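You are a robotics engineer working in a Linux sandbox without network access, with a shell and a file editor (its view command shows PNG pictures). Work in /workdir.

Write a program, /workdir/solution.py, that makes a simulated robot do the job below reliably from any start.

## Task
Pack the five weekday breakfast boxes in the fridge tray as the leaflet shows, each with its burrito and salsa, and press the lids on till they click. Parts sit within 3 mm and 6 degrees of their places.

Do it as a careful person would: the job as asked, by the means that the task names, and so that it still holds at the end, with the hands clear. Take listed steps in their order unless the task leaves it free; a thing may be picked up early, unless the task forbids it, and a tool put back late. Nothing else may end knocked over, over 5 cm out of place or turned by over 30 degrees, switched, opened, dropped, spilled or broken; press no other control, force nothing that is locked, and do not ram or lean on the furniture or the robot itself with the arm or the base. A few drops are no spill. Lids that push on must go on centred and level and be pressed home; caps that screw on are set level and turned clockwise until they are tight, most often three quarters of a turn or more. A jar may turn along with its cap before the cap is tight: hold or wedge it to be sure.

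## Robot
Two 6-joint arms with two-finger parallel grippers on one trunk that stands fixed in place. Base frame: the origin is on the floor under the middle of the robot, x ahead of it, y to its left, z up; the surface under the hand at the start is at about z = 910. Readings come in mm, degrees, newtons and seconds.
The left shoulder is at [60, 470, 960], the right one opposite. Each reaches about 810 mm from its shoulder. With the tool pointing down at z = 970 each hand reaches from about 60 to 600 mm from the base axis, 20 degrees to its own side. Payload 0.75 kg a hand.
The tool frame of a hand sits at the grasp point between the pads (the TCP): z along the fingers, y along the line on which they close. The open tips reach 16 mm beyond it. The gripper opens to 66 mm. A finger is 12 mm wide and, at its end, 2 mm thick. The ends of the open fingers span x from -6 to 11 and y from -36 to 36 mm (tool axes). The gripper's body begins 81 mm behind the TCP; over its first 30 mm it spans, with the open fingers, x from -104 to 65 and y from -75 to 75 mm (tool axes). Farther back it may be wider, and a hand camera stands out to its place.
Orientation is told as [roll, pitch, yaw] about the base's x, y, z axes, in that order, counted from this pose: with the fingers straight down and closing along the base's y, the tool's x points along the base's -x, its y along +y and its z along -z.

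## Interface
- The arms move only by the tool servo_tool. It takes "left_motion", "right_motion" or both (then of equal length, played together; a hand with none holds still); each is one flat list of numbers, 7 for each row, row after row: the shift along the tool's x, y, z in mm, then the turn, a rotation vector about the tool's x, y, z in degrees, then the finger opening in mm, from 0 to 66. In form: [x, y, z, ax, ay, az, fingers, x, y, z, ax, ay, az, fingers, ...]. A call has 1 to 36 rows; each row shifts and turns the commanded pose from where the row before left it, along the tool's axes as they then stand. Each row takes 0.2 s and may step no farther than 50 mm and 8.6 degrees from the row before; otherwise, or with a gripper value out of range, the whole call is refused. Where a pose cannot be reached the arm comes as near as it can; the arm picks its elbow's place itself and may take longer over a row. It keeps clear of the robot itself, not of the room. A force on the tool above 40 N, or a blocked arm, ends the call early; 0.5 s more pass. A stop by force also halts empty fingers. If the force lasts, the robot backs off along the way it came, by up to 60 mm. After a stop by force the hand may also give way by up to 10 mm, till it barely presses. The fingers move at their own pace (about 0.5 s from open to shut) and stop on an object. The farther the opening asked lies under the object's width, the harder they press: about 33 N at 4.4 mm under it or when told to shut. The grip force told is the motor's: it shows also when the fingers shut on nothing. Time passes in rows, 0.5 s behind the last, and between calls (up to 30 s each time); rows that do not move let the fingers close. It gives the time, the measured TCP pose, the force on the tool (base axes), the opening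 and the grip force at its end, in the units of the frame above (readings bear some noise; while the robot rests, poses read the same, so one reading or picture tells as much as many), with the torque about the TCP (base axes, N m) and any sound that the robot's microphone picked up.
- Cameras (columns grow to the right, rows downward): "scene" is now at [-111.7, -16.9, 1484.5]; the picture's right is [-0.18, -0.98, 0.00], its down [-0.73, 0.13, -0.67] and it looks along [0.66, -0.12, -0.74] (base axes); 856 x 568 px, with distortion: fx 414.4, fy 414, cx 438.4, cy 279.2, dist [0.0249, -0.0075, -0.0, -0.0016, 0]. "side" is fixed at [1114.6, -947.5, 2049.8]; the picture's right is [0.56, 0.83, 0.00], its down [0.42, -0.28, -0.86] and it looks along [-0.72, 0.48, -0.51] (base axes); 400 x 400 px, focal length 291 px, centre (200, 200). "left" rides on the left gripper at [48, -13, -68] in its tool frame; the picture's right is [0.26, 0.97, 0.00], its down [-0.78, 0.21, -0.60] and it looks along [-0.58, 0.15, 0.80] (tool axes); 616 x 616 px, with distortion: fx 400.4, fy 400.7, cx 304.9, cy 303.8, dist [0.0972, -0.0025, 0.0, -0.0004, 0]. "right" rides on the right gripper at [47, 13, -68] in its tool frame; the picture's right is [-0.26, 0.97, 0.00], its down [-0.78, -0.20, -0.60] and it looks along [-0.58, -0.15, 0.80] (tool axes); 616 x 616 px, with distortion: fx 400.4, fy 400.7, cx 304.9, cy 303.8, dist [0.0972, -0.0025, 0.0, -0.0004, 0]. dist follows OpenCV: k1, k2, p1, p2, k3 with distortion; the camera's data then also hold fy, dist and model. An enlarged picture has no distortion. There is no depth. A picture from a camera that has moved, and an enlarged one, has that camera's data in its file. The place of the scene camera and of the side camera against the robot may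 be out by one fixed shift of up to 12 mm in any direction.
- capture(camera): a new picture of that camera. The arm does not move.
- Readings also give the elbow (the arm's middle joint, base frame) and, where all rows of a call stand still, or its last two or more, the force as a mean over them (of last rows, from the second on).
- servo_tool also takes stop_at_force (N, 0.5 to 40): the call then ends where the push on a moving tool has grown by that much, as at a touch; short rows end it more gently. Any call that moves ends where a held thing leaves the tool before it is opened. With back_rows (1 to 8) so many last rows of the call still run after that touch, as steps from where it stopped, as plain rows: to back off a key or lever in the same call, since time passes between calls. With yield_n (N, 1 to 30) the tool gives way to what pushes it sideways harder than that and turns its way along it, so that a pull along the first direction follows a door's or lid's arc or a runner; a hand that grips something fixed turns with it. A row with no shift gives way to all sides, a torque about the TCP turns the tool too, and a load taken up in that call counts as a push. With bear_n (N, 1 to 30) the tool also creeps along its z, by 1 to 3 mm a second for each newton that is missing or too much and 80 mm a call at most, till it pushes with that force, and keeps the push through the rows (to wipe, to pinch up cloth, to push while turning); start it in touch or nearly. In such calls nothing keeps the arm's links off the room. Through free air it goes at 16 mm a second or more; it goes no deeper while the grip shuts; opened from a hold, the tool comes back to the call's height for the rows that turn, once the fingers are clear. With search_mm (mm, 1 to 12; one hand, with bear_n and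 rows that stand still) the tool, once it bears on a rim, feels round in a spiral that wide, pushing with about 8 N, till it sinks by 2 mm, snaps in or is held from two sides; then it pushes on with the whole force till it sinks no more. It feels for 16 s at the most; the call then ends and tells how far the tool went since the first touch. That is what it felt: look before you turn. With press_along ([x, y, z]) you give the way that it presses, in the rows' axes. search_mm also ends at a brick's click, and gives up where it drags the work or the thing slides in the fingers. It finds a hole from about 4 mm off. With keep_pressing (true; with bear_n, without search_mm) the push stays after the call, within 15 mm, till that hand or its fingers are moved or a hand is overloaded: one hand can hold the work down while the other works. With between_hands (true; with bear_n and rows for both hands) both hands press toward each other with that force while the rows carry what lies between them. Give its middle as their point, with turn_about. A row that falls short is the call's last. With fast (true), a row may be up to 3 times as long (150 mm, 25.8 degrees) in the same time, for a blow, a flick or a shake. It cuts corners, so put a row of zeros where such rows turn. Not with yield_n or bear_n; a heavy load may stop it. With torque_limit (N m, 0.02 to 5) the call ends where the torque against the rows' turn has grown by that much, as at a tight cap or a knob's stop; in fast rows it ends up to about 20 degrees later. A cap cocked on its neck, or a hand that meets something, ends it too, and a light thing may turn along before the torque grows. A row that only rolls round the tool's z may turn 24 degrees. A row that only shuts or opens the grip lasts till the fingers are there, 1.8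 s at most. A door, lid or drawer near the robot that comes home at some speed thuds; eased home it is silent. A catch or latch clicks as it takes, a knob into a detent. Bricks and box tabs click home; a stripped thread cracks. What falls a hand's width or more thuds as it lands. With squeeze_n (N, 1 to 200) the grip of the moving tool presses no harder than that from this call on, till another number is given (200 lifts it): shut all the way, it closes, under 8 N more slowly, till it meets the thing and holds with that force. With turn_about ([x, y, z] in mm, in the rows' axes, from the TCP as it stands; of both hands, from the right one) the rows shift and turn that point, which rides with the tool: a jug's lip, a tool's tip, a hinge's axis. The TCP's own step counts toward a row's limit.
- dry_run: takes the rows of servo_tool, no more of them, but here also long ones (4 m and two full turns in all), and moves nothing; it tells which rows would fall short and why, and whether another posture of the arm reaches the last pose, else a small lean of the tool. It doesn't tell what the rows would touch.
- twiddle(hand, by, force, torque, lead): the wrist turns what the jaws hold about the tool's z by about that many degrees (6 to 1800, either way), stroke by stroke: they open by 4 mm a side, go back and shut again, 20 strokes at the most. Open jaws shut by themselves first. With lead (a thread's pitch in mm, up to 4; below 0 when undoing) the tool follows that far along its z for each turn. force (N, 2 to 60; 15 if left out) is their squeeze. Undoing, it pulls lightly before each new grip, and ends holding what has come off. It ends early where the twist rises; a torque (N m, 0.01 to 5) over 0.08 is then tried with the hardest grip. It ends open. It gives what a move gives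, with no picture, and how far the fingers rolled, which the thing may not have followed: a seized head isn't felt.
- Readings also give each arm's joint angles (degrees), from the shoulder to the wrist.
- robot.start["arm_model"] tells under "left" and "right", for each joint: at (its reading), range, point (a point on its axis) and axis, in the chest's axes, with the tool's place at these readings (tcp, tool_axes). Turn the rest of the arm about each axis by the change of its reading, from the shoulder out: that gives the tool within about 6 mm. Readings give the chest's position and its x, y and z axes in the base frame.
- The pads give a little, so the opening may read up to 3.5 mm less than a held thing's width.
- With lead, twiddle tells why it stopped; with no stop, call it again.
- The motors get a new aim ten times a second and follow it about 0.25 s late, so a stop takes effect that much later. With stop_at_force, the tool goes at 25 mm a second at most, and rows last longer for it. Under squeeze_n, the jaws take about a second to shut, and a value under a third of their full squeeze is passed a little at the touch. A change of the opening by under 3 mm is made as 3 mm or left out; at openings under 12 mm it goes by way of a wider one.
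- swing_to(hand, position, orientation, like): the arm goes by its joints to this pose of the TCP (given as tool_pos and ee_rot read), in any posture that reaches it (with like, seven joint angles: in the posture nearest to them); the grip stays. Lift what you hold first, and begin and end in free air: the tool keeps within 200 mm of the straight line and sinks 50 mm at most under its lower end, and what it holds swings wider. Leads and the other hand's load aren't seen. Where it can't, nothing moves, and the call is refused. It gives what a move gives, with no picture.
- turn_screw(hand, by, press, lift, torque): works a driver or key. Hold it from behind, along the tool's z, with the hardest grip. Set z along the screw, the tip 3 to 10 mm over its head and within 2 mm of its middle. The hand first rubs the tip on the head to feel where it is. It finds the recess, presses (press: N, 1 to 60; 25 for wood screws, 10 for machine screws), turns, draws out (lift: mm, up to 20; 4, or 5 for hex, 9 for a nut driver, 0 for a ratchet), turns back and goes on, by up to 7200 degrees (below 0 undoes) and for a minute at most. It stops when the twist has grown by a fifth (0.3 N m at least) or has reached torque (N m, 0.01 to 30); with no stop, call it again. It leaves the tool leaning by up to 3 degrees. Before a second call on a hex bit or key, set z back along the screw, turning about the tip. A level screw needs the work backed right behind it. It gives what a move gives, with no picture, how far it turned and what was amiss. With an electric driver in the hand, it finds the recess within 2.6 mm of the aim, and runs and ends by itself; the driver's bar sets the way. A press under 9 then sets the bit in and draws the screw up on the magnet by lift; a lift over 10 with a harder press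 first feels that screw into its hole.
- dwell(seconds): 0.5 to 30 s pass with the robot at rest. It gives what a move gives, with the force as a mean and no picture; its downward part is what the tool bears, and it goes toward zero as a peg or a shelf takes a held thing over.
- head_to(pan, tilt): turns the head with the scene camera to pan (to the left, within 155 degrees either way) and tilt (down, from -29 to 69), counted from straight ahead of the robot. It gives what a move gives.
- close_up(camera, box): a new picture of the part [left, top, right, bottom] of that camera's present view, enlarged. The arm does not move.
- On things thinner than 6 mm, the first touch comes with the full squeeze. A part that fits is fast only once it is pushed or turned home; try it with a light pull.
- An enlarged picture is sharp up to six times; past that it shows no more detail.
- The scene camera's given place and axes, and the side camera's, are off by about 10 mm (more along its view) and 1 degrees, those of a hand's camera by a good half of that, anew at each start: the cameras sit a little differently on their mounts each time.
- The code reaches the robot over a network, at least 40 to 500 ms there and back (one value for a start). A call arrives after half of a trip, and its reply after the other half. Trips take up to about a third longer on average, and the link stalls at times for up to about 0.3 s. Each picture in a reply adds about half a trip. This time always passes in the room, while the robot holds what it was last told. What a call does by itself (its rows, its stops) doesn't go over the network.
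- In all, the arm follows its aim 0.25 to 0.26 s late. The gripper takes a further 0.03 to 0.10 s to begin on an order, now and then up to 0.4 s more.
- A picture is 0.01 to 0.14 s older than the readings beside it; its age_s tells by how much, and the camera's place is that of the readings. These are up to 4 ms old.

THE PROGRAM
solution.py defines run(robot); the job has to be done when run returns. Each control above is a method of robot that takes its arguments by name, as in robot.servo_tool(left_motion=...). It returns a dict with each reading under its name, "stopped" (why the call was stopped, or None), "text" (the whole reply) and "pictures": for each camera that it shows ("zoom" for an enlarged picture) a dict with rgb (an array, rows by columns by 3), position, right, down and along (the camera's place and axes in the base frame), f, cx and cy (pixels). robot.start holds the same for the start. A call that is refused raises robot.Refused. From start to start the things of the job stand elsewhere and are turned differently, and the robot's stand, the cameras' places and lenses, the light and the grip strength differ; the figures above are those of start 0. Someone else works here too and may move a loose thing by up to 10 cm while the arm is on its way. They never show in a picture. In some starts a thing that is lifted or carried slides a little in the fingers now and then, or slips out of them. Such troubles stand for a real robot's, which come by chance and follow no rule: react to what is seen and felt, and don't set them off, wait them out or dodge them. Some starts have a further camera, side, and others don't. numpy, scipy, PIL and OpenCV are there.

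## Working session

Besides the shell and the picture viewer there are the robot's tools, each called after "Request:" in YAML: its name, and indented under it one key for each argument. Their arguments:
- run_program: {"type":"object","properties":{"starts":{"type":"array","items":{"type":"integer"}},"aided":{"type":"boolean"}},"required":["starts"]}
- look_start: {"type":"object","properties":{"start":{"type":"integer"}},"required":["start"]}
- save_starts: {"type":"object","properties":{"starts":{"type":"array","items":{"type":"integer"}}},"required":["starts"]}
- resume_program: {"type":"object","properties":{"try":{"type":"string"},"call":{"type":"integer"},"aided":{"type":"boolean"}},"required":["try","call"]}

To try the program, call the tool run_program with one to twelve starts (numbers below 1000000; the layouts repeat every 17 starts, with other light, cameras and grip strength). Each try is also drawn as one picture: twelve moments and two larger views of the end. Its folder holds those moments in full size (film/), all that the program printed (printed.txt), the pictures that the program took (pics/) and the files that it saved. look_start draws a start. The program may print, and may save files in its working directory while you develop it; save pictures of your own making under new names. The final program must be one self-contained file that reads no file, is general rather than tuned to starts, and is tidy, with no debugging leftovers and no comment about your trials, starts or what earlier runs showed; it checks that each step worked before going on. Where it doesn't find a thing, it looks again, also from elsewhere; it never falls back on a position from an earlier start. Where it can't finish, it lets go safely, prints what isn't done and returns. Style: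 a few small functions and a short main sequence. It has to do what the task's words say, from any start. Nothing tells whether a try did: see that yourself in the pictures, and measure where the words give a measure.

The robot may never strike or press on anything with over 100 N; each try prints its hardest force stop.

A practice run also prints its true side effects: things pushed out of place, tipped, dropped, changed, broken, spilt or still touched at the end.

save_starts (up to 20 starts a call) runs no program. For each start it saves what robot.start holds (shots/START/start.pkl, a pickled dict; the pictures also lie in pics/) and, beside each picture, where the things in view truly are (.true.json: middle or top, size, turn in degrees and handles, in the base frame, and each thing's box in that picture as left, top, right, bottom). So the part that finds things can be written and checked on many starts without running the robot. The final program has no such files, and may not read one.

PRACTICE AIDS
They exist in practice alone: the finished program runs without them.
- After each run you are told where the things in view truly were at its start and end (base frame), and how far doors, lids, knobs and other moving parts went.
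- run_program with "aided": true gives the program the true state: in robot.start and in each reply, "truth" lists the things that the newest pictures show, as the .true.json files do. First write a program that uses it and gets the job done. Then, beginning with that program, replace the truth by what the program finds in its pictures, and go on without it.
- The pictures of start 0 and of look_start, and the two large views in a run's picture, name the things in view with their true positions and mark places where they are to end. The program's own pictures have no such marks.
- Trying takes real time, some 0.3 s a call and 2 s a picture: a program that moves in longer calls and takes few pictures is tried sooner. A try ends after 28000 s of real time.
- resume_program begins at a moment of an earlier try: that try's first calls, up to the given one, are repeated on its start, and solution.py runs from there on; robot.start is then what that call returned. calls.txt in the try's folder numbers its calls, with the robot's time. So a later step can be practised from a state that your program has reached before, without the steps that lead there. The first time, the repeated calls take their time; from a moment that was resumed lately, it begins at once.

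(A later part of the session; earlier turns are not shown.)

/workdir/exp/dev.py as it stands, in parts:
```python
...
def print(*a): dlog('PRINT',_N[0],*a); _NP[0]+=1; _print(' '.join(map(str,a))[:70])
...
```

```bash
cd /workdir; for s in 140 141 142 143 144 145; do echo "== $s"; awk '/CROWD/{f=1} f' runs/041_start$s/log.txt | grep -E "CROWD|OFFSET|PICK|ACCEPT|REJECT|TROUBLE|touch|DRAG" | cut -c1-130 | head -60; done
```

```text
== 140
CROWD red burrito (372,-79,909,179) green burrito (338,-157,910,-1) 37.238511171315324
DRAG 327 (372,-79,909,179)
   touch Rp0/28 (0, np.float64(-38.238511171315324), 0) [371.9 -58.8 947.8]
PICK 341 red burrito (353,149,910,2) L3/41
   OFFSET [-2.1 -4.1  0. ]
   REJECT red burrito 0 [-0.9 -4.2  0.5 -0.4] [-1.7 -3.1 -0.  -0.1]
PICK 361 red burrito (580,89,918,-1) L3/41 nip y-1.5 z29
   ACCEPT red burrito 0 [ 0.2 -0.2  0.4  0.1] [-0.4  0.5 -0.   0.2]
PICK 385 green burrito (349,61,910,172) L3/55
   OFFSET [1.2 3.3 0. ]
   REJECT green burrito 1 [2.8 3.1 0.  0. ] [ 1.9  2.9 -0.7 -0.1]
PICK 406 green burrito (583,10,918,180) L3/55 nip y1.5 z30
TROUBLE in pick the fingers did not get down at the green burrito
PICK 426 green burrito (583,10,918,180) L3/55 nip y1.5 z31
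   ACCEPT green burrito 1 [ 0.8  0.1 -0.   0.7] [-0.2 -0.1 -0.7  0.5]
PICK 459 red burrito (375,-112,910,7) R-16/10
PICK 480 red burrito (350,-80,910,-0) R3/41
   OFFSET [-1.   2.7  0. ]
   REJECT red burrito 2 [-1.3  3.   0.1 -0.6] [-0.7  2.6 -0.6 -1. ]
PICK 510 red burrito (578,-76,918,-1) R3/41 nip y0.0 z29
   ACCEPT red burrito 2 [1.3 0.3 0.2 0.8] [ 1.7 -0.  -0.4  0.5]
PICK 537 green burrito (337,-160,910,0) R-16/28
   OFFSET [2.5 2.7 0. ]
   REJECT green burrito 3 [ 2.9  3.7  0.3 -0.2] [ 2.5  2.8 -0.2 -0.4]
PICK 559 green burrito (581,-161,919,-1) R3/28 nip y0.0 z28
   ACCEPT green burrito 3 [ 0.6  0.2  0.1 -0. ] [-0.1 -0.7 -0.2 -0.1]
PICK 597 red burrito (349,-10,910,2) R3/28
   OFFSET [ 2.2 -3.   0. ]
   ACCEPT red burrito 4 [ 0.5 -2.3  1.  -0.1] [ 1.4 -1.6 -1.1  0.1]
== 141
CROWD red burrito (364,3,910,3) green burrito (358,88,910,-3) 40.06914390115164
DRAG 239 (364,3,910,3)
   touch Rp0/28 (0, np.float64(-41.06914390115164), 0) [365.5 -17.9 948.1]
PICK 254 red burrito (349,-72,910,18) R3/28
   OFFSET [ 1.7 -3.1  0. ]
   REJECT red burrito 4 [ 2.1 -2.9  0.5 -0.3] [ 1.9 -2.7 -0.6 -0.3]
PICK 277 red burrito (362,157,910,-2) L3/35
   OFFSET [-1.5  4.4  0. ]
   REJECT red burrito 0 [-0.7  2.7  0.2  0.1] [-1.2  3.2 -0.4  0.1]
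PICK 296 red burrito (575,113,918,-0) L3/35 nip y0.0 z29
   REJECT red burrito 0 [ 2.5 -1.2  0.8  2. ] [ 2.  -0.8  0.1  1.9]
PICK 333 red burrito (578,109,918,2) L3/41 nip y0.0 z29
   ACCEPT red burrito 0 [ 0.8  1.   0.2 -0.7] [ 0.6  1.6 -0.6 -0.7]
PICK 367 green burrito (335,-149,910,-3) R3/28
PICK 391 green burrito (351,-80,910,-29) L3/46
   OFFSET [0.1 4.1 0. ]
   REJECT green burrito 1 [ 0.6  3.4  0.7 -0.5] [-0.3  3.5 -0.2 -0.5]
PICK 415 green burrito (576,28,918,-1) L3/46 nip y1.5 z29
   REJECT green burrito 1 [ 3.1 -2.5  1.2  1.5] [ 2.2 -2.4  0.3  1.5]
PICK 446 green burrito (578,22,919,1) L3/46 nip y1.5 z29
TROUBLE in pick the fingers did not get down at the green burrito
PICK 468 green burrito (578,21,922,2) L3/46 nip y1.5 z31
TROUBLE in pick the left arm does not reach far enough
   REJECT green burrito 1 [ 3.5 -6.1  4.6  5. ] [ 2.7 -5.9  3.8  5. ]
PICK 477 red burrito (577,-236,918,-0) R3/41 nip y0.0 z29
   REJECT red burrito 2 [ 2.8  1.4  0.2 -0.4] [ 1.6  2.6 -0.2  0.2]
PICK 507 red burrito (578,-60,918,-1) R3/46 nip y0.0 z29
   ACCEPT red burrito 4 [1.3 1.6 0.5 0.1] [ 0.4  1.2 -0.4  0.1]
   REJECT green burrito 1 [ 3.6 -6.1  4.7  5. ] [ 2.7 -5.9  3.9  5.1]
DRAG 536 (357,89,910,-3)
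   touch Lp0/28 (0, -24, 0) [356.2  69.1 947.8]
PICK 549 green burrito (362,112,910,168) L3/35
   REJECT green burrito 1 [ 3.6 -6.1  4.8  5.1] [ 2.7 -5.9  4.   5.1]
PICK 577 red burrito (368,41,910,167) R3/46
   OFFSET [0.8 3.5 0. ]
   REJECT red burrito 2 [ 2.   3.   0.1 -0.7] [ 0.8  3.9 -0.5 -0.1]
PICK 603 green burrito (578,18,923,5) L3/55 nip y1.5 z30
TROUBLE in pick the fingers did not get down at the green burrito
PICK 624 green burrito (578,16,923,4) L3/55 nip y0.0 z30
TROUBLE in pick the fingers did not get down at the green burrito
PICK 645 green burrito (579,14,923,6) L3/55 nip y1.5 z31
TROUBLE in place the green burrito does not go down
PICK 689 green burrito (581,16,918,6) L3/55 nip y1.5 z33
TROUBLE in pick the fingers did not get down at the green burrito
PICK 708 green burrito (579,15,922,6) L3/55 nip y0.0 z31
TROUBLE in pick stopped in row 5 (left hand): the held thing left the tool; the commanded pose is now the measured one
PICK 735 green burrito (583,15,918,8) R3/55 nip y0.0 z33
PICK 765 green burrito (349,80,910,30) L3/51
TROUBLE in place the green burrito does not go down
PICK 808 green burrito (347,76,910,30) L3/55
TROUBLE in place the green burrito does not go down
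PICK 838 green burrito (346,75,910,30) L-7/51
   REJECT green burrito 1 [ 3.6 -4.5  0.7  2.8] [ 2.8 -4.1  0.3  2.8]
PICK 882 green burrito (579,20,918,3) L3/55 nip y0.0 z30
TROUBLE in pick the fingers did not get down at the green burrito
PICK 902 green burrito (579,18,919,3) L3/55 nip y0.0 z31
TROUBLE in pick the fingers did not get down at the green burrito
PICK 923 green burrito (580,17,920,4) L3/55 nip y1.5 z30
TROUBLE in pick the fingers did not get down at the green burrito
PICK 943 green burrito (580,14,921,6) L3/55 nip y1.5 z31
== 142
CROWD red burrito (346,17,910,170) red burrito (371,-76,910,4) 43.98143942564382
DRAG 239 (346,17,910,170)
   touch Lp0/28 (0, np.float64(-44.98143942564382), 0) [349.2  37.1 948.3]
PICK 251 red burrito (371,-76,910,4) R3/20
   OFFSET [ 0.7 -2.8  0. ]
   REJECT red burrito 4 [ 1.9 -2.   0.9 -0.2] [ 2.2 -1.8 -0.8 -0. ]
PICK 275 red burrito (340,158,910,-1) L3/35
   OFFSET [-1.7  4.8  0. ]
   REJECT red burrito 0 [-2.2  4.5  0.4 -0.1] [-1.6  4.5 -0.1 -0. ]
PICK 297 red burrito (582,96,918,-0) L3/41 nip y1.5 z29
   REJECT red burrito 0 [ 0.1 -2.8  0.6  1.5] [ 0.7 -3.   0.1  1.6]
PICK 329 red burrito (584,89,918,2) L3/41 nip y0.0 z29
   ACCEPT red burrito 0 [-0.8  1.4  0.1 -0.3] [-0.3  1.5 -0.4 -0.2]
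PICK 369 green burrito (361,98,910,0) L-7/55
   OFFSET [-1.1  3.   0. ]
   REJECT green burrito 1 [-0.4  2.5  0.3 -0.1] [-0.3  2.6 -0.5  0.1]
PICK 391 green burrito (584,8,918,-0) L3/55 nip y0.0 z31
   ACCEPT green burrito 1 [-0.1 -1.   0.3  0.7] [ 0.  -0.8 -0.5  0.9]
PICK 418 red burrito (586,-254,919,-0) R3/41 nip y0.0 z29
   ACCEPT red burrito 2 [ 1.   0.4 -0.1  0.1] [ 2.1  0.5 -0.  -0. ]
PICK 447 green burrito (373,-138,910,2) R3/28
   OFFSET [-2.   4.2  0. ]
   REJECT green burrito 3 [-2.2  4.2  0.3 -0.2] [-2.4  4.4 -0.4 -0.2]
PICK 469 green burrito (582,-162,919,-0) R3/35 nip y1.5 z29
   ACCEPT green burrito 3 [ 1.  -1.2  0.2 -0.6] [ 0.7 -1.3 -0.3 -0.6]
PICK 492 red burrito (344,-24,910,10) R3/28
   ACCEPT red burrito 4 [-0.6 -0.   0.5 -0.2] [-1.1 -0.3 -0.4 -0.1]
== 143
CROWD red burrito (357,-61,910,-3) green burrito (352,-145,910,9) 32.7973444553039
DRAG 265 (357,-61,910,-3)
   touch Rp0/28 (0, np.float64(-33.7973444553039), 0) [358.1 -41.1 948. ]
PICK 280 red burrito (371,9,910,3) L3/41
   OFFSET [-2.2  2.8  0. ]
   REJECT red burrito 0 [-1.8  1.9  0.1 -0.3] [-1.8  2.8  0.1 -0.3]
PICK 304 red burrito (360,-90,910,14) R3/10
   OFFSET [2.1 3.9 0. ]
   REJECT red burrito 4 [ 1.7  3.6  0.9 -0. ] [ 2.   4.5 -0.7 -0. ]
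PICK 324 red burrito (584,81,919,-1) L3/46 nip y0.0 z29
   ACCEPT red burrito 0 [ 0.1 -0.4  0.1  0.1] [-0.   0.3  0.   0. ]
PICK 353 green burrito (362,75,910,1) R-7/55
   OFFSET [ 1.6 -2.6  0. ]
   REJECT green burrito 1 [2.5 0.5 0.5 0.9] [ 1.6  0.1 -0.   0.6]
PICK 373 green burrito (587,-7,919,0) R3/55 nip y0.0 z30
   ACCEPT green burrito 1 [0.8 1.  0.3 1.1] [-0.1  0.7 -0.4  0.8]
PICK 404 red burrito (583,-262,919,-1) R3/41 nip y1.5 z29
TROUBLE in place the red burrito does not get over its place
PICK 427 red burrito (580,-263,920,-1) R3/41 nip y0.0 z29
   ACCEPT red burrito 2 [-1.2 -0.8  0.3 -0.1] [ 0.   0.  -0.5  0.5]
PICK 449 green burrito (352,-145,910,9) R3/28
   OFFSET [ 2.7 -3.2  0. ]
   REJECT green burrito 3 [ 2.  -2.1  0.4  0.7] [ 2.5 -3.1 -0.7  0. ]
PICK 470 green burrito (584,-181,919,-0) R3/28 nip y0.0 z28
   ACCEPT green burrito 3 [1.4 1.4 0.7 0.4] [ 1.6  0.4 -0.4 -0.1]
PICK 495 red burrito (361,144,910,172) L3/28
PICK 521 red burrito (351,1,910,-180) R3/28
   ACCEPT red burrito 4 [-1.5 -0.3  0.7  0.1] [-1.   0.8 -0.6  0.1]
== 144
CROWD red burrito (382,250,909,5) green burrito (365,173,910,15) 21.951978219017036
DRAG 264 (382,250,909,5)
   touch Lp0/28 (0, np.float64(-22.951978219017036), 0) [379.7 270.  947.7]
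PICK 277 red burrito (369,31,910,1) R3/35
   OFFSET [-0.3  3.6  0. ]
   REJECT red burrito 4 [ 1.   2.7  0.1 -0.3] [ 1.   2.6 -0.2 -0.5]
PICK 299 red burrito (593,-135,919,-0) R3/35 nip y0.0 z29
   ACCEPT red burrito 4 [ 0.5 -0.9 -0.   0.5] [ 0.6 -0.7 -0.1  0.5]
PICK 328 green burrito (384,-33,910,-4) R3/51
   OFFSET [2.4 3.4 0. ]
   REJECT green burrito 3 [ 2.8  3.6  0.2 -0. ] [ 2.8  4.  -0.1  0.1]
PICK 347 green burrito (595,-48,919,0) R3/55 nip y1.5 z30
   ACCEPT green burrito 3 [ 0.3  1.5  0.3 -0.5] [ 0.3  2.  -0.  -0.4]
PICK 386 red burrito (363,98,910,-6) L-7/46
   OFFSET [-2.7 -3.   0. ]
   REJECT red burrito 2 [-3.2 -2.2  0.2 -0.2] [-2.9 -1.4  0.1  0.3]
PICK 406 red burrito (588,32,919,-0) L3/55 nip y1.5 z30
   ACCEPT red burrito 2 [-0.6 -0.2  0.2 -0.1] [-0.2  0.7  0.1  0.2]
PICK 429 green burrito (365,173,910,15) L-16/55
   OFFSET [1.4 2.9 0. ]
   REJECT green burrito 1 [ 2.2  2.3  0.  -0.1] [ 0.7  2.7 -0.3 -0.2]
PICK 449 green burrito (594,123,919,-0) L3/41 nip y0.0 z29
   ACCEPT green burrito 1 [ 1.1 -1.5  0.3  0.4] [-0.4 -1.3 -0.1  0.3]
PICK 471 red burrito (388,229,910,18) L3/28
   OFFSET [-2.   3.2  0. ]
   REJECT red burrito 0 [-0.6  2.3  0.1  0.6] [-1.6  2.9 -0.1  0.4]
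PICK 492 red burrito (591,209,919,1) L3/35 nip y0.0 z29
   ACCEPT red burrito 0 [ 1.8 -1.4  0.4  0. ] [ 0.5 -0.7  0.2 -0.1]
== 145
CROWD green burrito (382,75,910,1) red burrito (371,-2,910,5) 32.568292163432496
DRAG 319 (382,75,910,1)
   touch Lp0/28 (0, np.float64(-33.568292163432496), 0) [381.9  95.5 947.9]
PICK 331 red burrito (359,140,910,-4) L3/35
TROUBLE in place the red burrito does not get over its place
PICK 367 red burrito (357,143,910,-3) L3/46
   OFFSET [-2.  -2.5  0. ]
   REJECT red burrito 0 [-1.9 -2.9  0.5  0.2] [-1.5 -2.6 -0.2  0.1]
PICK 391 red burrito (596,81,918,-0) L3/46 nip y0.0 z29
   ACCEPT red burrito 0 [-0.1 -0.5  0.5  0.1] [ 0.2 -0.2 -0.2  0. ]
PICK 419 red burrito (380,-66,910,177) R3/41
   OFFSET [-1.3 -4.5  0. ]
   REJECT red burrito 2 [-0.  -2.8  0.  -0.1] [-1.  -3.4 -0.6 -0.1]
PICK 452 red burrito (597,-91,918,180) R3/46 nip y-1.5 z29
   REJECT red burrito 2 [ 2.   3.4  0.5 -2.1] [ 1.   2.8 -0.1 -2.1]
PICK 495 red burrito (599,-85,918,178) R3/46 nip y0.0 z29
TROUBLE in pick the fingers did not get down at the red burrito
PICK 522 red burrito (601,-79,918,172) R3/51 nip y0.0 z30
TROUBLE in pick the fingers did not get down at the red burrito
PICK 545 red burrito (600,-78,920,172) R3/51 nip y1.5 z30
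TROUBLE in pick the fingers did not get down at the red burrito
PICK 568 red burrito (601,-74,920,172) R3/51 nip y-1.5 z30
TROUBLE in pick the fingers did not get down at the red burrito
PICK 591 red burrito (601,-72,920,173) R3/55 nip y0.0 z30
TROUBLE in pick the fingers did not get down at the red burrito
PICK 615 red burrito (601,-75,920,174) R3/46 nip y-1.5 z29
TROUBLE in pick the fingers did not get down at the red burrito
PICK 641 red burrito (600,-76,921,177) R3/46 nip y1.5 z29
TROUBLE in pick the fingers did not get down at the red burrito
PICK 664 red burrito (600,-75,921,176) R3/55 nip y-1.5 z30
TROUBLE in pick the fingers did not get down at the red burrito
PICK 690 red burrito (601,-74,921,174) R3/51 nip y0.0 z31
TROUBLE in pick the fingers did not get down at the red burrito
PICK 713 red burrito (601,-72,922,173) R3/55 nip y1.5 z30
TROUBLE in pick the fingers did not get down at the red burrito
PICK 739 red burrito (599,-76,922,179) R3/41 nip y0.0 z29
   REJECT red burrito 2 [ 2.6  3.2  0.1 -1.4] [ 0.9  3.6  0.4 -1.5]
PICK 776 red burrito (599,-85,918,178) R3/46 nip y1.5 z29
TROUBLE in pick the fingers did not get down at the red burrito
PICK 799 red burrito (602,-78,918,173) R3/51 nip y0.0 z30
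TROUBLE in pick the fingers did not get down at the red burrito
```

```bash
cd /workdir; awk '/^PICK 452/{f=1} /^PICK 568/{f=0} f' runs/041_start145/log.txt | cut -c1-170; cat p/g_move.py | sed -n '/def settle/,$p'
```

```text
PICK 452 red burrito (597,-91,918,180) R3/46 nip y-1.5 z29
   dwell 455
  look 456 r t=989 gtra:1.00/26 obox:1.00/25 ybox:1.00/65 rbur:0.98/62
   settle 456 1.2 n 0 d=554
   settle 458 0.4 n 1 d=554
   stroke 460 0 5.3 n 2 [1.7 1.2 0.  2.1 1.2 0.6] F [0.7, 1.7, 2.5]
   settle 462 1.1 n 1 d=554
   stroke 464 0 1.4 n 2 [-2.  -1.7  0.  -2.6 -1.7 -0.2] F [1.8, 1.2, 0.1]
   settle 466 0.4 n 1 d=554
   ~ 468 box[568, -86, 932][1, 0, 0]
   stroke 468 0 -1.0 n 2 [ 0.4 -0.  -0.   0.4 -0.   0.4] F [4.8, 5.9, 0.0]
   ~ 469 box[568, -84, 933][0, 2, 1] bur[592, -89, 942][0, 1, 1]
   fingers 469 0 -> 42.9 8.8 6.6s
   dwell 472
  look 473 r t=1023 gtra:0.95/21 obox:1.00/26
   load 473 0.96/47 held [-0.  0.  0.  0.  0.  0.] op 42.5
PLACE 473 red burrito [597.6 -87.8 918.1] 0
   dwell 476
  look 477 r t=1030 obox:1.00/26
   load 477 0.96/47 held [-0.  0.  0.  0.  0.  0.] op 42.5
   settle 478 0.7 n 1 d=558
   stroke 479 12 -2.7 n 1 [-0.8 -0.2 -0.1 -0.8 -0.2  0.1] F [1.4, 1.3, -1.0]
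   dwell 481
  look 482 r t=1038 
   load 482 1.00/47 held [-0.  0.  0.  0.  0.  0.] op 42.5
   settle 482 0.8 n 0 d=558
   ~ 483 box[568, -79, 942][1, 0, 0]
   ~ 484 box[569, -78, 941][1, 1, -1]
   stroke 484 4.5 2.2 n 2 [ 1.4  1.  -0.4  1.4  1.1  0.4] F [5.8, 5.9, 3.8]
   ~ 485 box[568, -78, 941][-1, 0, 0]
   stroke 485 12 -3.9 n 1 [ 0.9  1.4 -0.3  0.9  1.7  0.3] F [4.0, 5.2, -1.3]
   ~ 486 box[568, -79, 941][0, -1, 0]
   settle 486 0.4 n 1 d=558
   ~ 488 box[568, -79, 940][0, 0, -1]
   stroke 488 4.5 0.3 n 2 [ 0.7 -0.1 -0.2  0.7 -1.1  0.2] F [-0.5, 0.0, 2.0]
   fingers 489 47.5 -> 46.6 0.1 1.9s
   dwell 493
  look 494 r t=1058 gtra:1.00/50 obox:0.90/42 gbox:1.00/23 rbur:0.98/62
   result [ 1.5  3.1  0.2 -0.3  0.1 -2.1]
   REJECT red burrito 2 [ 2.   3.4  0.5 -2.1] [ 1.   2.8 -0.1 -2.1]
ADVANCE 494
PICK 495 red burrito (599,-85,918,178) R3/46 nip y0.0 z29
   dwell 498
  look 499 r t=1065 obox:1.00/25 rbur:0.98/60
   settle 499 0.5 n 0 d=567
   settle 500 0.2 n 0 d=567
   ~ 501 box[569, -76, 937][0, 1, 0]
   stroke 502 0 9.8 n 2 [ 1.3  3.4  0.   1.3  3.4 -0.4] F [4.3, 5.4, 7.8]
   settle 507 0.9 n 4 d=567
   ~ 509 box[571, -73, 939][1, 0, 0]
   stroke 509 0 8.5 n 2 [ 1.4  3.8  0.   1.6  3.8 -0. ] F [-0.1, 0.5, 7.9]
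   ~ 510 box[570, -71, 938][-1, 2, -1]
   ~ 511 box[569, -72, 938][-1, -1, 0]
   settle 512 0.5 n 2 d=567
   ~ 513 box[570, -72, 939][1, 0, 1]
   ~ 514 box[570, -71, 940][0, 1, 1]
   stroke 514 0 6.2 n 2 [-0.6  2.9  0.  -1.   3.  -0.4] F [0.5, 0.6, 5.6]
TROUBLE in pick the fingers did not get down at the red burrito
PRINT 514 Trying again: the fingers did not get down at the red burrito
RECOVER 514 
   ~ 515 box[570, -69, 940][0, 2, 0]
   fingers 515 53.0 -> 52.5 0.0 2.1s
INSPECT 517 [588.  -81.6]
   dwell 520
  look 521 r t=1104 gtra:0.96/155 obox:1.00/30 gbox:1.00/64 bbox:1.00/20 rbur:0.98/64
ADVANCE 521
PICK 522 red burrito (601,-79,918,172) R3/51 nip y0.0 z30
   dwell 525
  look 526 r t=1112 obox:1.00/23 rbur:0.97/60
   settle 526 0.6 n 0 d=572
   settle 527 0.5 n 0 d=572
   ~ 529 box[571, -68, 940][1, 0, 0]
   stroke 529 0 10.4 n 2 [0.8 4.  0.  0.9 4.  0.1] F [1.3, 3.8, 8.0]
   ~ 530 box[570, -68, 939][-1, 0, -1]
   settle 531 0.6 n 1 d=572
   ~ 532 box[570, -68, 940][0, 0, 1]
   ~ 533 box[571, -68, 940][1, 0, 0]
   stroke 533 0 9.7 n 2 [0.9 2.  0.  0.7 2.1 0.4] F [-3.3, -4.1, 8.7]
   ~ 534 box[570, -68, 940][-1, 0, 0]
   ~ 535 box[570, -69, 939][0, -1, -1]
   settle 535 0.6 n 1 d=572
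   ~ 536 box[570, -68, 940][0, 1, 1]
   stroke 537 0 8.5 n 2 [ 0.1  0.4  0.  -0.1  0.4  0. ] F [-2.9, -3.1, 8.4]
TROUBLE in pick the fingers did not get down at the red burrito
PRINT 537 Trying again: the fingers did not get down at the red burrito
RECOVER 537 
   ~ 538 box[567, 1, 932][0, 2, 0] box[571, -65, 940][1, 3, 0]
   fingers 538 52.6 -> 52.5 0.0 2.2s
   ~ 539 box[570, -67, 939][-1, -2, -1]
INSPECT 540 [589.7 -77.9]
   dwell 543
  look 544 r t=1145 gtra:0.99/144 obox:1.00/34 gbox:1.00/56 rbur:0.97/64
ADVANCE 544
PICK 545 red burrito (600,-78,920,172) R3/51 nip y1.5 z30
   dwell 548
  look 549 r t=1152 obox:1.00/24 rbur:0.98/59
   settle 549 1.2 n 0 d=575
   settle 551 0.5 n 1 d=575
   ~ 552 box[570, -66, 940][0, 1, 1]
   ~ 553 box[571, -66, 940][1, 0, 0]
   stroke 553 0 9.3 n 2 [ 1.7  3.   0.   1.9  3.  -0.2] F [4.8, 6.1, 8.4]
   ~ 554 box[570, -66, 939][-1, 0, -1]
   settle 555 1.0 n 1 d=575
   ~ 556 box[570, -67, 940][0, -1, 1]
   ~ 557 box[571, -67, 940][1, 0, 0]
   stroke 557 0 9.7 n 2 [0.9 0.5 0.  0.9 0.5 0.2] F [4.2, 5.6, 9.8]
   ~ 558 box[570, -67, 939][-1, 0, -1]
   settle 558 0.3 n 0 d=575
   ~ 559 box[570, -67, 940][0, 0, 1]
   stroke 560 0 8.9 n 2 [0.9 1.2 0.  0.8 1.2 0.2] F [2.6, 3.4, 9.7]
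TROUBLE in pick the fingers did not get down at the red burrito
PRINT 560 Trying again: the fingers did not get down at the red burrito
RECOVER 560 
   ~ 561 box[572, -65, 941][2, 2, 1]
   fingers 561 52.2 -> 52.5 0.0 2.0s
INSPECT 563 [590.1 -74. ]
   dwell 566
  look 567 r t=1185 gtra:0.93/153 obox:0.97/36 ybox:0.62/72 gbox:1.00/55 rbur:0.97/64
ADVANCE 567
    def settle(self, T, tolerance=.8):
        """Sets the other joints so that the shoulder alone can lower the tool to T; gives the error left."""
        for attempt in range(8):
            error = self.astray(T)
            if error > 40:
                raise Trouble(f'the {self.hand} hand is far off its way')
            if error < tolerance + .1 * attempt or attempt == 7:
                return error
            q = self.levelled(T)
            miss = self.misses(q, T)
            J = np.array([(self.misses(q + e, T) - miss).ravel() for e in np.eye(6)]).T
            self.follow([self.q + fewest_moves(J, miss.ravel(), wrap(self.world.aim(self.hand, T) - q))], .6)

    def stroke(self, T, height=0, tolerance=np.inf):
        """Moves the shoulder alone to a height over T; gives the error in height that is left."""
        errors = []
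        for attempt in range(4):
            way = self.levelled(T, height) - self.q
            self.follow(self.q + eased(int(abs(way[1]) / .7) + 1)[:, None] * way, .5 * (tolerance < 5))
            errors.append(self.misses(self.q, T)[:, 2].mean() - height)
            blocked = attempt and min(errors[-2:]) > 3.5 and errors[-2] - errors[-1] < 1.5
            if blocked or abs(errors[-1]) < tolerance + .6 * attempt:
                break
        return errors[-1]

    def bear(self, force):
        """Pushes straight down on what the tool touches, swelling to this force and fading again."""
        light, full = [self.command(self.q, 0, (0, 0, -push)) for push in (force / 2, force)]
        self.send([light, full] + [None] * 4 + [light, self.command(self.q)])

    def within_reach(self, T, most=np.inf):
        """The pose, drawn level toward the shoulder if it lies too far, though by no more than most."""
        w = self.world.wrist(self.hand, T)
        radius = norm(w[..., :2], axis=-1, keepdims=True)
        short = (radius - np.sqrt(((REACH + .5) ** 2 - w[..., 2:] ** 2).clip(0))).clip(0)
        if short.max() > most:
            raise Trouble(f'the {self.hand} arm does not reach far enough')
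        return pose(-short / radius * w * [1, 1, 0]) @ T

    def straight(self, A, B, step):
        count = int(max(norm(B[:3, 3] - A[:3, 3]), 4 * norm(untwist(inv(A) @ B)[3:])) / step * 1.5) + 1
        return [self.within_reach(between(A, B, share)) for share in eased(count)]

    def points(self):
        """Points on the hand, and under its load as low as that may slide, in the tool's frame."""
        part, points = self.load(), hand_points(OPEN)[0]
        if part is None:
            return points
        under = hull_points(part.kind) - [0, 0, SIZE[part.kind][0] / 4]
        return np.vstack([points, apply(self.world.pose(part), under)])

    def above(self, T):
        """The pose or poses, lifted until the hand and its load pass over everything."""
        lowest = apply(T, self.points())[..., 2].min(-1, keepdims=True)
        return self.within_reach(pose((SAFE - lowest).clip(0) * [0, 0, 1]) @ T)

    def arcs(self, A, B):
        """Ways from A to B that swing the wrist round the shoulder, the plainest first."""
        a, b = [np.r_[np.degrees(np.arctan2(y, x)), np.hypot(x, y), z]
                for x, y, z in wrist(self.hand, np.array([A, B]))]
        start, changes = swivels(A, B)
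        for draw, change in product((0, 50, 110), changes):
            length = norm(A[:3, 3] - B[:3, 3]) / (CARRY if self.load() else 28)
            share = eased(int(max(length, abs(change).max() / 5.5, draw / 10, 4)) + 1)
            azimuth, radius, z, yaw, roll, pitch = (np.r_[a, start] + share[:, None] * np.r_[b - a, change]).T
            R = attitude(yaw, -pitch, roll)
            w = turn(2, azimuth)[:, :, 0] * (radius - draw * np.sin(np.pi * share))[:, None] + z[:, None] * [0, 0, 1]
            yield pose(shoulder(self.hand) + w + HAND * R[:, :, 2], R)

    def doglegs(self, A, B):
        """Ways that take the load straight to some point and on, turning it before, after or at that point."""
        centre = self.world.pose(self.load())[:3, 3]
        a, b = apply(np.array([A, B]), centre[None])[:, 0]
        start, changes = swivels(A, B)
        bends = product((360, 405, 470, 540), (a[1], (a[1] + b[1]) / 2, b[1], 290 * SIDE[self.hand]), [b[2]])
        turns = [((1,), 1), ((.5,), 1), ((0,), 1), ((.15, .85), .4), ((.15, .85), 0)]
        for bend, change, (shares, lean) in product([b, *bends], changes, turns):
            stops = [np.r_[bend, (start + share * change) * [1, 1, lean]] for share in shares]
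            way = glide([np.r_[a, start], *stops, np.r_[b, start + change]], [CARRY] * 3 + [5.5] * 3)
            R = attitude(way[:, 3], -way[:, 5], way[:, 4])
            yield pose(way[:, :3] - R @ centre, R)

    def detours(self, A, B):
        """Ways from A to B joint by joint, with the arm drawn in more and more."""
        ends = self.world.aim(self.hand, np.array([A, B]))
        for share in (0, .25, .5, .75, 1):
            stops = [ends[0], *(ends + share * (TUCKED - ends) * [0, 1, 1, 1, 1, 0]), ends[1]]
            yield np.array([self.world.tool(self.hand, q) for q in glide(stops, [2.5, 3, 4, 5, 5, 6])])

    def routes(self, A, B):
        """The ways from A to B that the joints allow; with a load, the least hazardous first."""
        part, routes = self.load(), []
        for route in (*self.arcs(A, B), *(self.doglegs(A, B) if part else ()), *self.detours(A, B)):
            route = np.array([A, *self.above(route)])
            q = self.world.aim(self.hand, route)
            excess = np.maximum(LOWEST - q, q - HIGHEST).clip(0)
            if (excess < excess[[0, -1]].max(0) + 2.5).all() and abs(np.diff(q, axis=0)).max() < 35:
                routes.append(route)
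        if part:
            routes.sort(key=lambda route: hazard(self.world, part.kind, route @ self.world.pose(part)))
        return routes

    def travel(self, T):
        """Goes up, over everything and down to T."""
        here = self.pose()
        A, B, points = self.above(here), self.above(T), self.points()
        needed = min(room_distance(self.world, apply(np.array([A, B]), points)).min() - 2, 12)
        for route in self.routes(A, B):
            if room_distance(self.world, apply(route, points)).min() > needed:
                self.trim *= .5
                way = [*self.straight(here, A, 22), *route[1:], *self.straight(B, T, 22)]
                return self.follow(self.world.aim(self.hand, np.array(way)))
        raise Trouble(f'the {self.hand} arm has no clear way')

    def fingers(self, opening, **options):
        self.opening = opening
        self.send([None] * 2, **options)

    def look(self):
        lens = self.call('capture', camera=self.hand)['pictures'][self.hand]
        if norm(lens['position'] - (forward(self.hand, self.q) @ MOUNT[self.hand])[:3, 3]) > 1.8:
            self.call('dwell', seconds=2)     # the arm was still creeping
            lens = self.call('capture', camera=self.hand)['pictures'][self.hand]
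        self.view = View(lens, self.reply, self.hand)
        return observe(self.world, self.view)
```

```bash
cd /workdir; awk '/^PICK 415/{f=1} /^PICK 477/{f=0} f' runs/041_start141/log.txt | cut -c1-170; ls -la --time-style=full-iso runs/041_start14*/log.txt runs/041_start14*/film.png
```

```text
PICK 415 green burrito (576,28,918,-1) L3/46 nip y1.5 z29
  look 417 l t=884 gtra:0.95/22 obox:1.00/69 ybox:1.00/24 gbur:0.97/58
   settle 417 0.4 n 0 d=587
   settle 418 0.4 n 0 d=587
   stroke 419 0 -1.1 n 1 [ 0.1 -1.  -0.  -0.1 -1.   0.1] F [6.0, -8.6, 2.8]
   ~ 420 box[554, 26, 933][0, -2, 1] bur[579, 31, 942][0, -1, 1]
   fingers 420 0 -> 42.9 9.2 5.9s
  look 422 l t=897 ybox:1.00/26
   load 422 0.89/45 held [ 0.  0.  0.  0. -0. -0.] op 42.7
PLACE 422 green burrito [575.8  24.4 918.2] 0
  look 424 l t=902 ybox:1.00/25
   load 424 0.93/45 held [ 0.  0.  0.  0. -0. -0.] op 42.7
   settle 426 0.9 n 2 d=589
   stroke 427 12 -0.0 n 1 [ 0.4  0.3  0.1  0.4  0.  -0.1] F [-1.4, 0.5, -2.4]
  look 428 l t=907 
   load 428 0.93/45 held [ 0.  0.  0.  0. -0. -0.] op 42.7
   settle 428 0.5 n 0 d=589
   ~ 429 box[554, 21, 942][0, 0, -1]
   ~ 430 box[555, 20, 941][1, -1, -1]
   ~ 431 box[556, 20, 940][1, 0, -1]
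   stroke 431 5.5 1.8 n 3 [ 2.9 -0.4  0.6  2.9 -1.6 -0.6] F [4.8, -5.8, 2.7]
   ~ 432 box[554, 22, 941][-2, 2, 1]
   stroke 432 12 -3.8 n 1 [ 0.9  1.7  0.2  0.9  0.7 -0.2] F [-2.0, 3.2, -0.8]
   ~ 433 box[554, 21, 941][0, -1, 0]
   ~ 434 box[553, 21, 941][-1, 0, 0]
   settle 435 0.9 n 3 d=589
   ~ 436 box[554, 20, 941][1, -1, 0]
   stroke 436 5.5 1.8 n 1 [ 0.4 -0.6 -0.2  0.4 -1.1  0.2] F [7.8, -8.6, 3.4]
   stroke 437 12 -3.5 n 1 [-0.1 -0.9 -0.2 -0.1 -1.1  0.2] F [6.0, -7.8, 0.4]
   ~ 438 box[553, 22, 942][-1, 2, 1]
   settle 439 0.4 n 2 d=589
   ~ 441 box[554, 21, 940][0, 0, -1]
   stroke 441 5.5 0.2 n 2 [ 0.8  0.5 -0.3  0.8  0.1  0.3] F [4.5, -3.9, 3.5]
   fingers 442 47.7 -> 48.1 0.0 1.2s
   ~ 443 box[555, 19, 937][0, -1, 0]
  look 445 l t=933 gtra:1.00/35 ybox:1.00/27 gbur:0.97/62
   result [ 2.7 -2.4  0.8  0.3  0.1  1.5]
   REJECT green burrito 1 [ 3.1 -2.5  1.2  1.5] [ 2.2 -2.4  0.3  1.5]
ADVANCE 445
PICK 446 green burrito (578,22,919,1) L3/46 nip y1.5 z29
  look 448 l t=938 gtra:0.92/24 ybox:1.00/23 gbur:1.00/58
   settle 448 1.4 n 0 d=598
   settle 450 0.6 n 1 d=598
   stroke 452 0 7.0 n 2 [ 0.1  0.3  0.   0.1  0.3 -0.2] F [2.4, -7.0, 6.7]
   settle 454 0.5 n 1 d=598
   stroke 457 0 7.8 n 3 [-0.6 -0.7  0.  -0.5 -0.7 -0.4] F [5.2, -7.0, 7.2]
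   settle 460 0.8 n 2 d=598
   ~ 462 box[555, 18, 937][0, -1, 0]
   stroke 462 0 7.4 n 2 [ 0.  -0.9  0.   0.3 -0.9  0. ] F [2.9, -5.0, 7.6]
TROUBLE in pick the fingers did not get down at the green burrito
PRINT 462 Trying again: the fingers did not get down at the green burrito
RECOVER 462 
   ~ 463 box[556, 15, 938][1, -3, 1]
   fingers 463 52.7 -> 52.7 0.1 1.6s
INSPECT 465 [567.9  22.6]
  look 467 l t=971 gtra:0.91/133 rbox:0.98/85 ybox:1.00/37 gbox:1.00/22 gbur:0.81/64
ADVANCE 467
PICK 468 green burrito (578,21,922,2) L3/46 nip y1.5 z31
  look 470 l t=977 gtra:0.79/28 ybox:1.00/23 gbur:0.98/60
TROUBLE in pick the left arm does not reach far enough
PRINT 470 Trying again: the left arm does not reach far enough
RECOVER 470 
   fingers 471 53.0 -> 52.9 0.0 2.0s
INSPECT 473 [565.3  21.9]
  look 475 l t=986 gtra:0.92/122 rbox:1.00/74 ybox:1.00/35 gbox:1.00/24 gbur:0.97/64
ADVANCE 475
   REJECT green burrito 1 [ 3.5 -6.1  4.6  5. ] [ 2.7 -5.9  3.8  5. ]
-rw-r--r-- 1 agent agent 1301400 1970-01-01 00:00:00.000000000 +0000 runs/041_start140/film.png
-rw-r--r-- 1 agent agent   28544 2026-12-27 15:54:36.864681380 +0000 runs/041_start140/log.txt
-rw-r--r-- 1 agent agent 1269620 1970-01-01 00:00:00.000000000 +0000 runs/041_start141/film.png
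-rw-r--r-- 1 agent agent   47722 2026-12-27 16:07:00.060648004 +0000 runs/041_start141/log.txt
-rw-r--r-- 1 agent agent 1275664 1970-01-01 00:00:00.000000000 +0000 runs/041_start142/film.png
-rw-r--r-- 1 agent agent   25837 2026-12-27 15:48:25.172698073 +0000 runs/041_start142/log.txt
-rw-r--r-- 1 agent agent 1417410 1970-01-01 00:00:00.000000000 +0000 runs/041_start143/film.png
-rw-r--r-- 1 agent agent   26743 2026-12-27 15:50:42.204691919 +0000 runs/041_start143/log.txt
-rw-r--r-- 1 agent agent 1267470 1970-01-01 00:00:00.000000000 +0000 runs/041_start144/film.png
-rw-r--r-- 1 agent agent   25316 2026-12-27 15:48:32.232697756 +0000 runs/041_start144/log.txt
-rw-r--r-- 1 agent agent 1092069 1970-01-01 00:00:00.000000000 +0000 runs/041_start145/film.png
-rw-r--r-- 1 agent agent   35819 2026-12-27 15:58:25.392671117 +0000 runs/041_start145/log.txt
```

```bash
cd /workdir; python3 - <<'EOF'
import re,glob
for f in sorted(glob.glob('runs/041_start*/log.txt')):
    cur=None; out=[]; plain=[]
    for l in open(f):
        if l.startswith('PICK'): cur=l.split() if 'burrito' in l else None; st=[]
        elif cur and l.startswith('   stroke'): st.append(l.split()[3])
        elif cur and l.startswith('   fingers') and l.split()[2]=='0':
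            if 'nip' in cur: out.append(f"{cur[1]}:{cur[5]}{cur[-2]}{cur[-1]} st{','.join(st)} op{l.split()[4]}")
            else: plain.append(l.split()[4])
            cur=None
    print(f[5:17],'plain',*plain); print('   ',' | '.join(out))
EOF
grep -h -A12 "^PICK.*burrito" runs/03[48]_start*/log.txt | grep "fingers [0-9]* 0 ->" | awk '{print $5}' | sort -n | awk '{a[NR]=$1} END{print NR,a[1],a[int(NR*.05)],a[int(NR/2)],a[int(NR*.95)],a[NR-1],a[NR]}'
```

```text
041_start140 plain 40.3 40.3 40.3 40.3 40.3 39.9
    361:L3/41y-1.5z29 st4.0 op39.9 | 426:L3/55y1.5z31 st4.6,3.6,4.4 op40.3 | 510:R3/41y0.0z29 st4.8,4.2 op40.3 | 559:R3/28y0.0z28 st4.3,3.8 op40.3
041_start141 plain 40.2 40.2 40.2 40.2 40.2 40.2 40.2 40.2 40.2
    296:L3/35y0.0z29 st4.7,0.1 op42.9 | 333:L3/41y0.0z29 st9.0,6.8,1.1 op44.3 | 415:L3/46y1.5z29 st-1.1 op42.9 | 477:R3/41y0.0z29 st5.5,5.0,4.9 op40.2 | 507:R3/46y0.0z29 st4.7,4.7,4.8 op40.2 | 645:L3/55y1.5z31 st6.3,0.6 op40.0 | 708:L3/55y0.0z31 st8.4,5.6,4.9 op38.9 | 735:R3/55y0.0z33 st3.9 op39.4 | 943:L3/55y1.5z31 st6.1,4.3 op39.4
041_start142 plain 40.3 40.3 40.3 39.9 40.3
    297:L3/41y1.5z29 st1.3 op42.6 | 329:L3/41y0.0z29 st8.5,5.7,1.1 op44.1 | 391:L3/55y0.0z31 st3.8 op39.9 | 418:R3/41y0.0z29 st4.6,4.7,4.4 op39.9 | 469:R3/35y1.5z29 st4.7,4.4 op39.9
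041_start143 plain 40.1 40.1 40.1 40.1 40.1 40.1
    324:L3/46y0.0z29 st4.2,4.7,4.2 op40.1 | 373:R3/55y0.0z30 st4.8,4.3 op40.1 | 404:R3/41y1.5z29 st0.4 op42.8 | 427:R3/41y0.0z29 st3.2 op40.1 | 470:R3/28y0.0z28 st3.7 op40.1
041_start144 plain 40.0 40.0 40.0 40.0 40.0
    299:R3/35y0.0z29 st4.3,4.2 op40.0 | 347:R3/55y1.5z30 st-0.3 op42.8 | 406:L3/55y1.5z30 st2.0 op40.0 | 449:L3/41y0.0z29 st2.3 op40.0 | 492:L3/35y0.0z29 st4.1,3.3 op40.0
041_start145 plain 40.3 40.0 40.3
    391:L3/46y0.0z29 st5.3,4.4 op40.0 | 452:R3/46y-1.5z29 st5.3,1.4,-1.0 op42.9 | 739:R3/41y0.0z29 st4.6,2.1 op40.7
178 0.0 36.6 40.1 40.3 43.7 44.0
```

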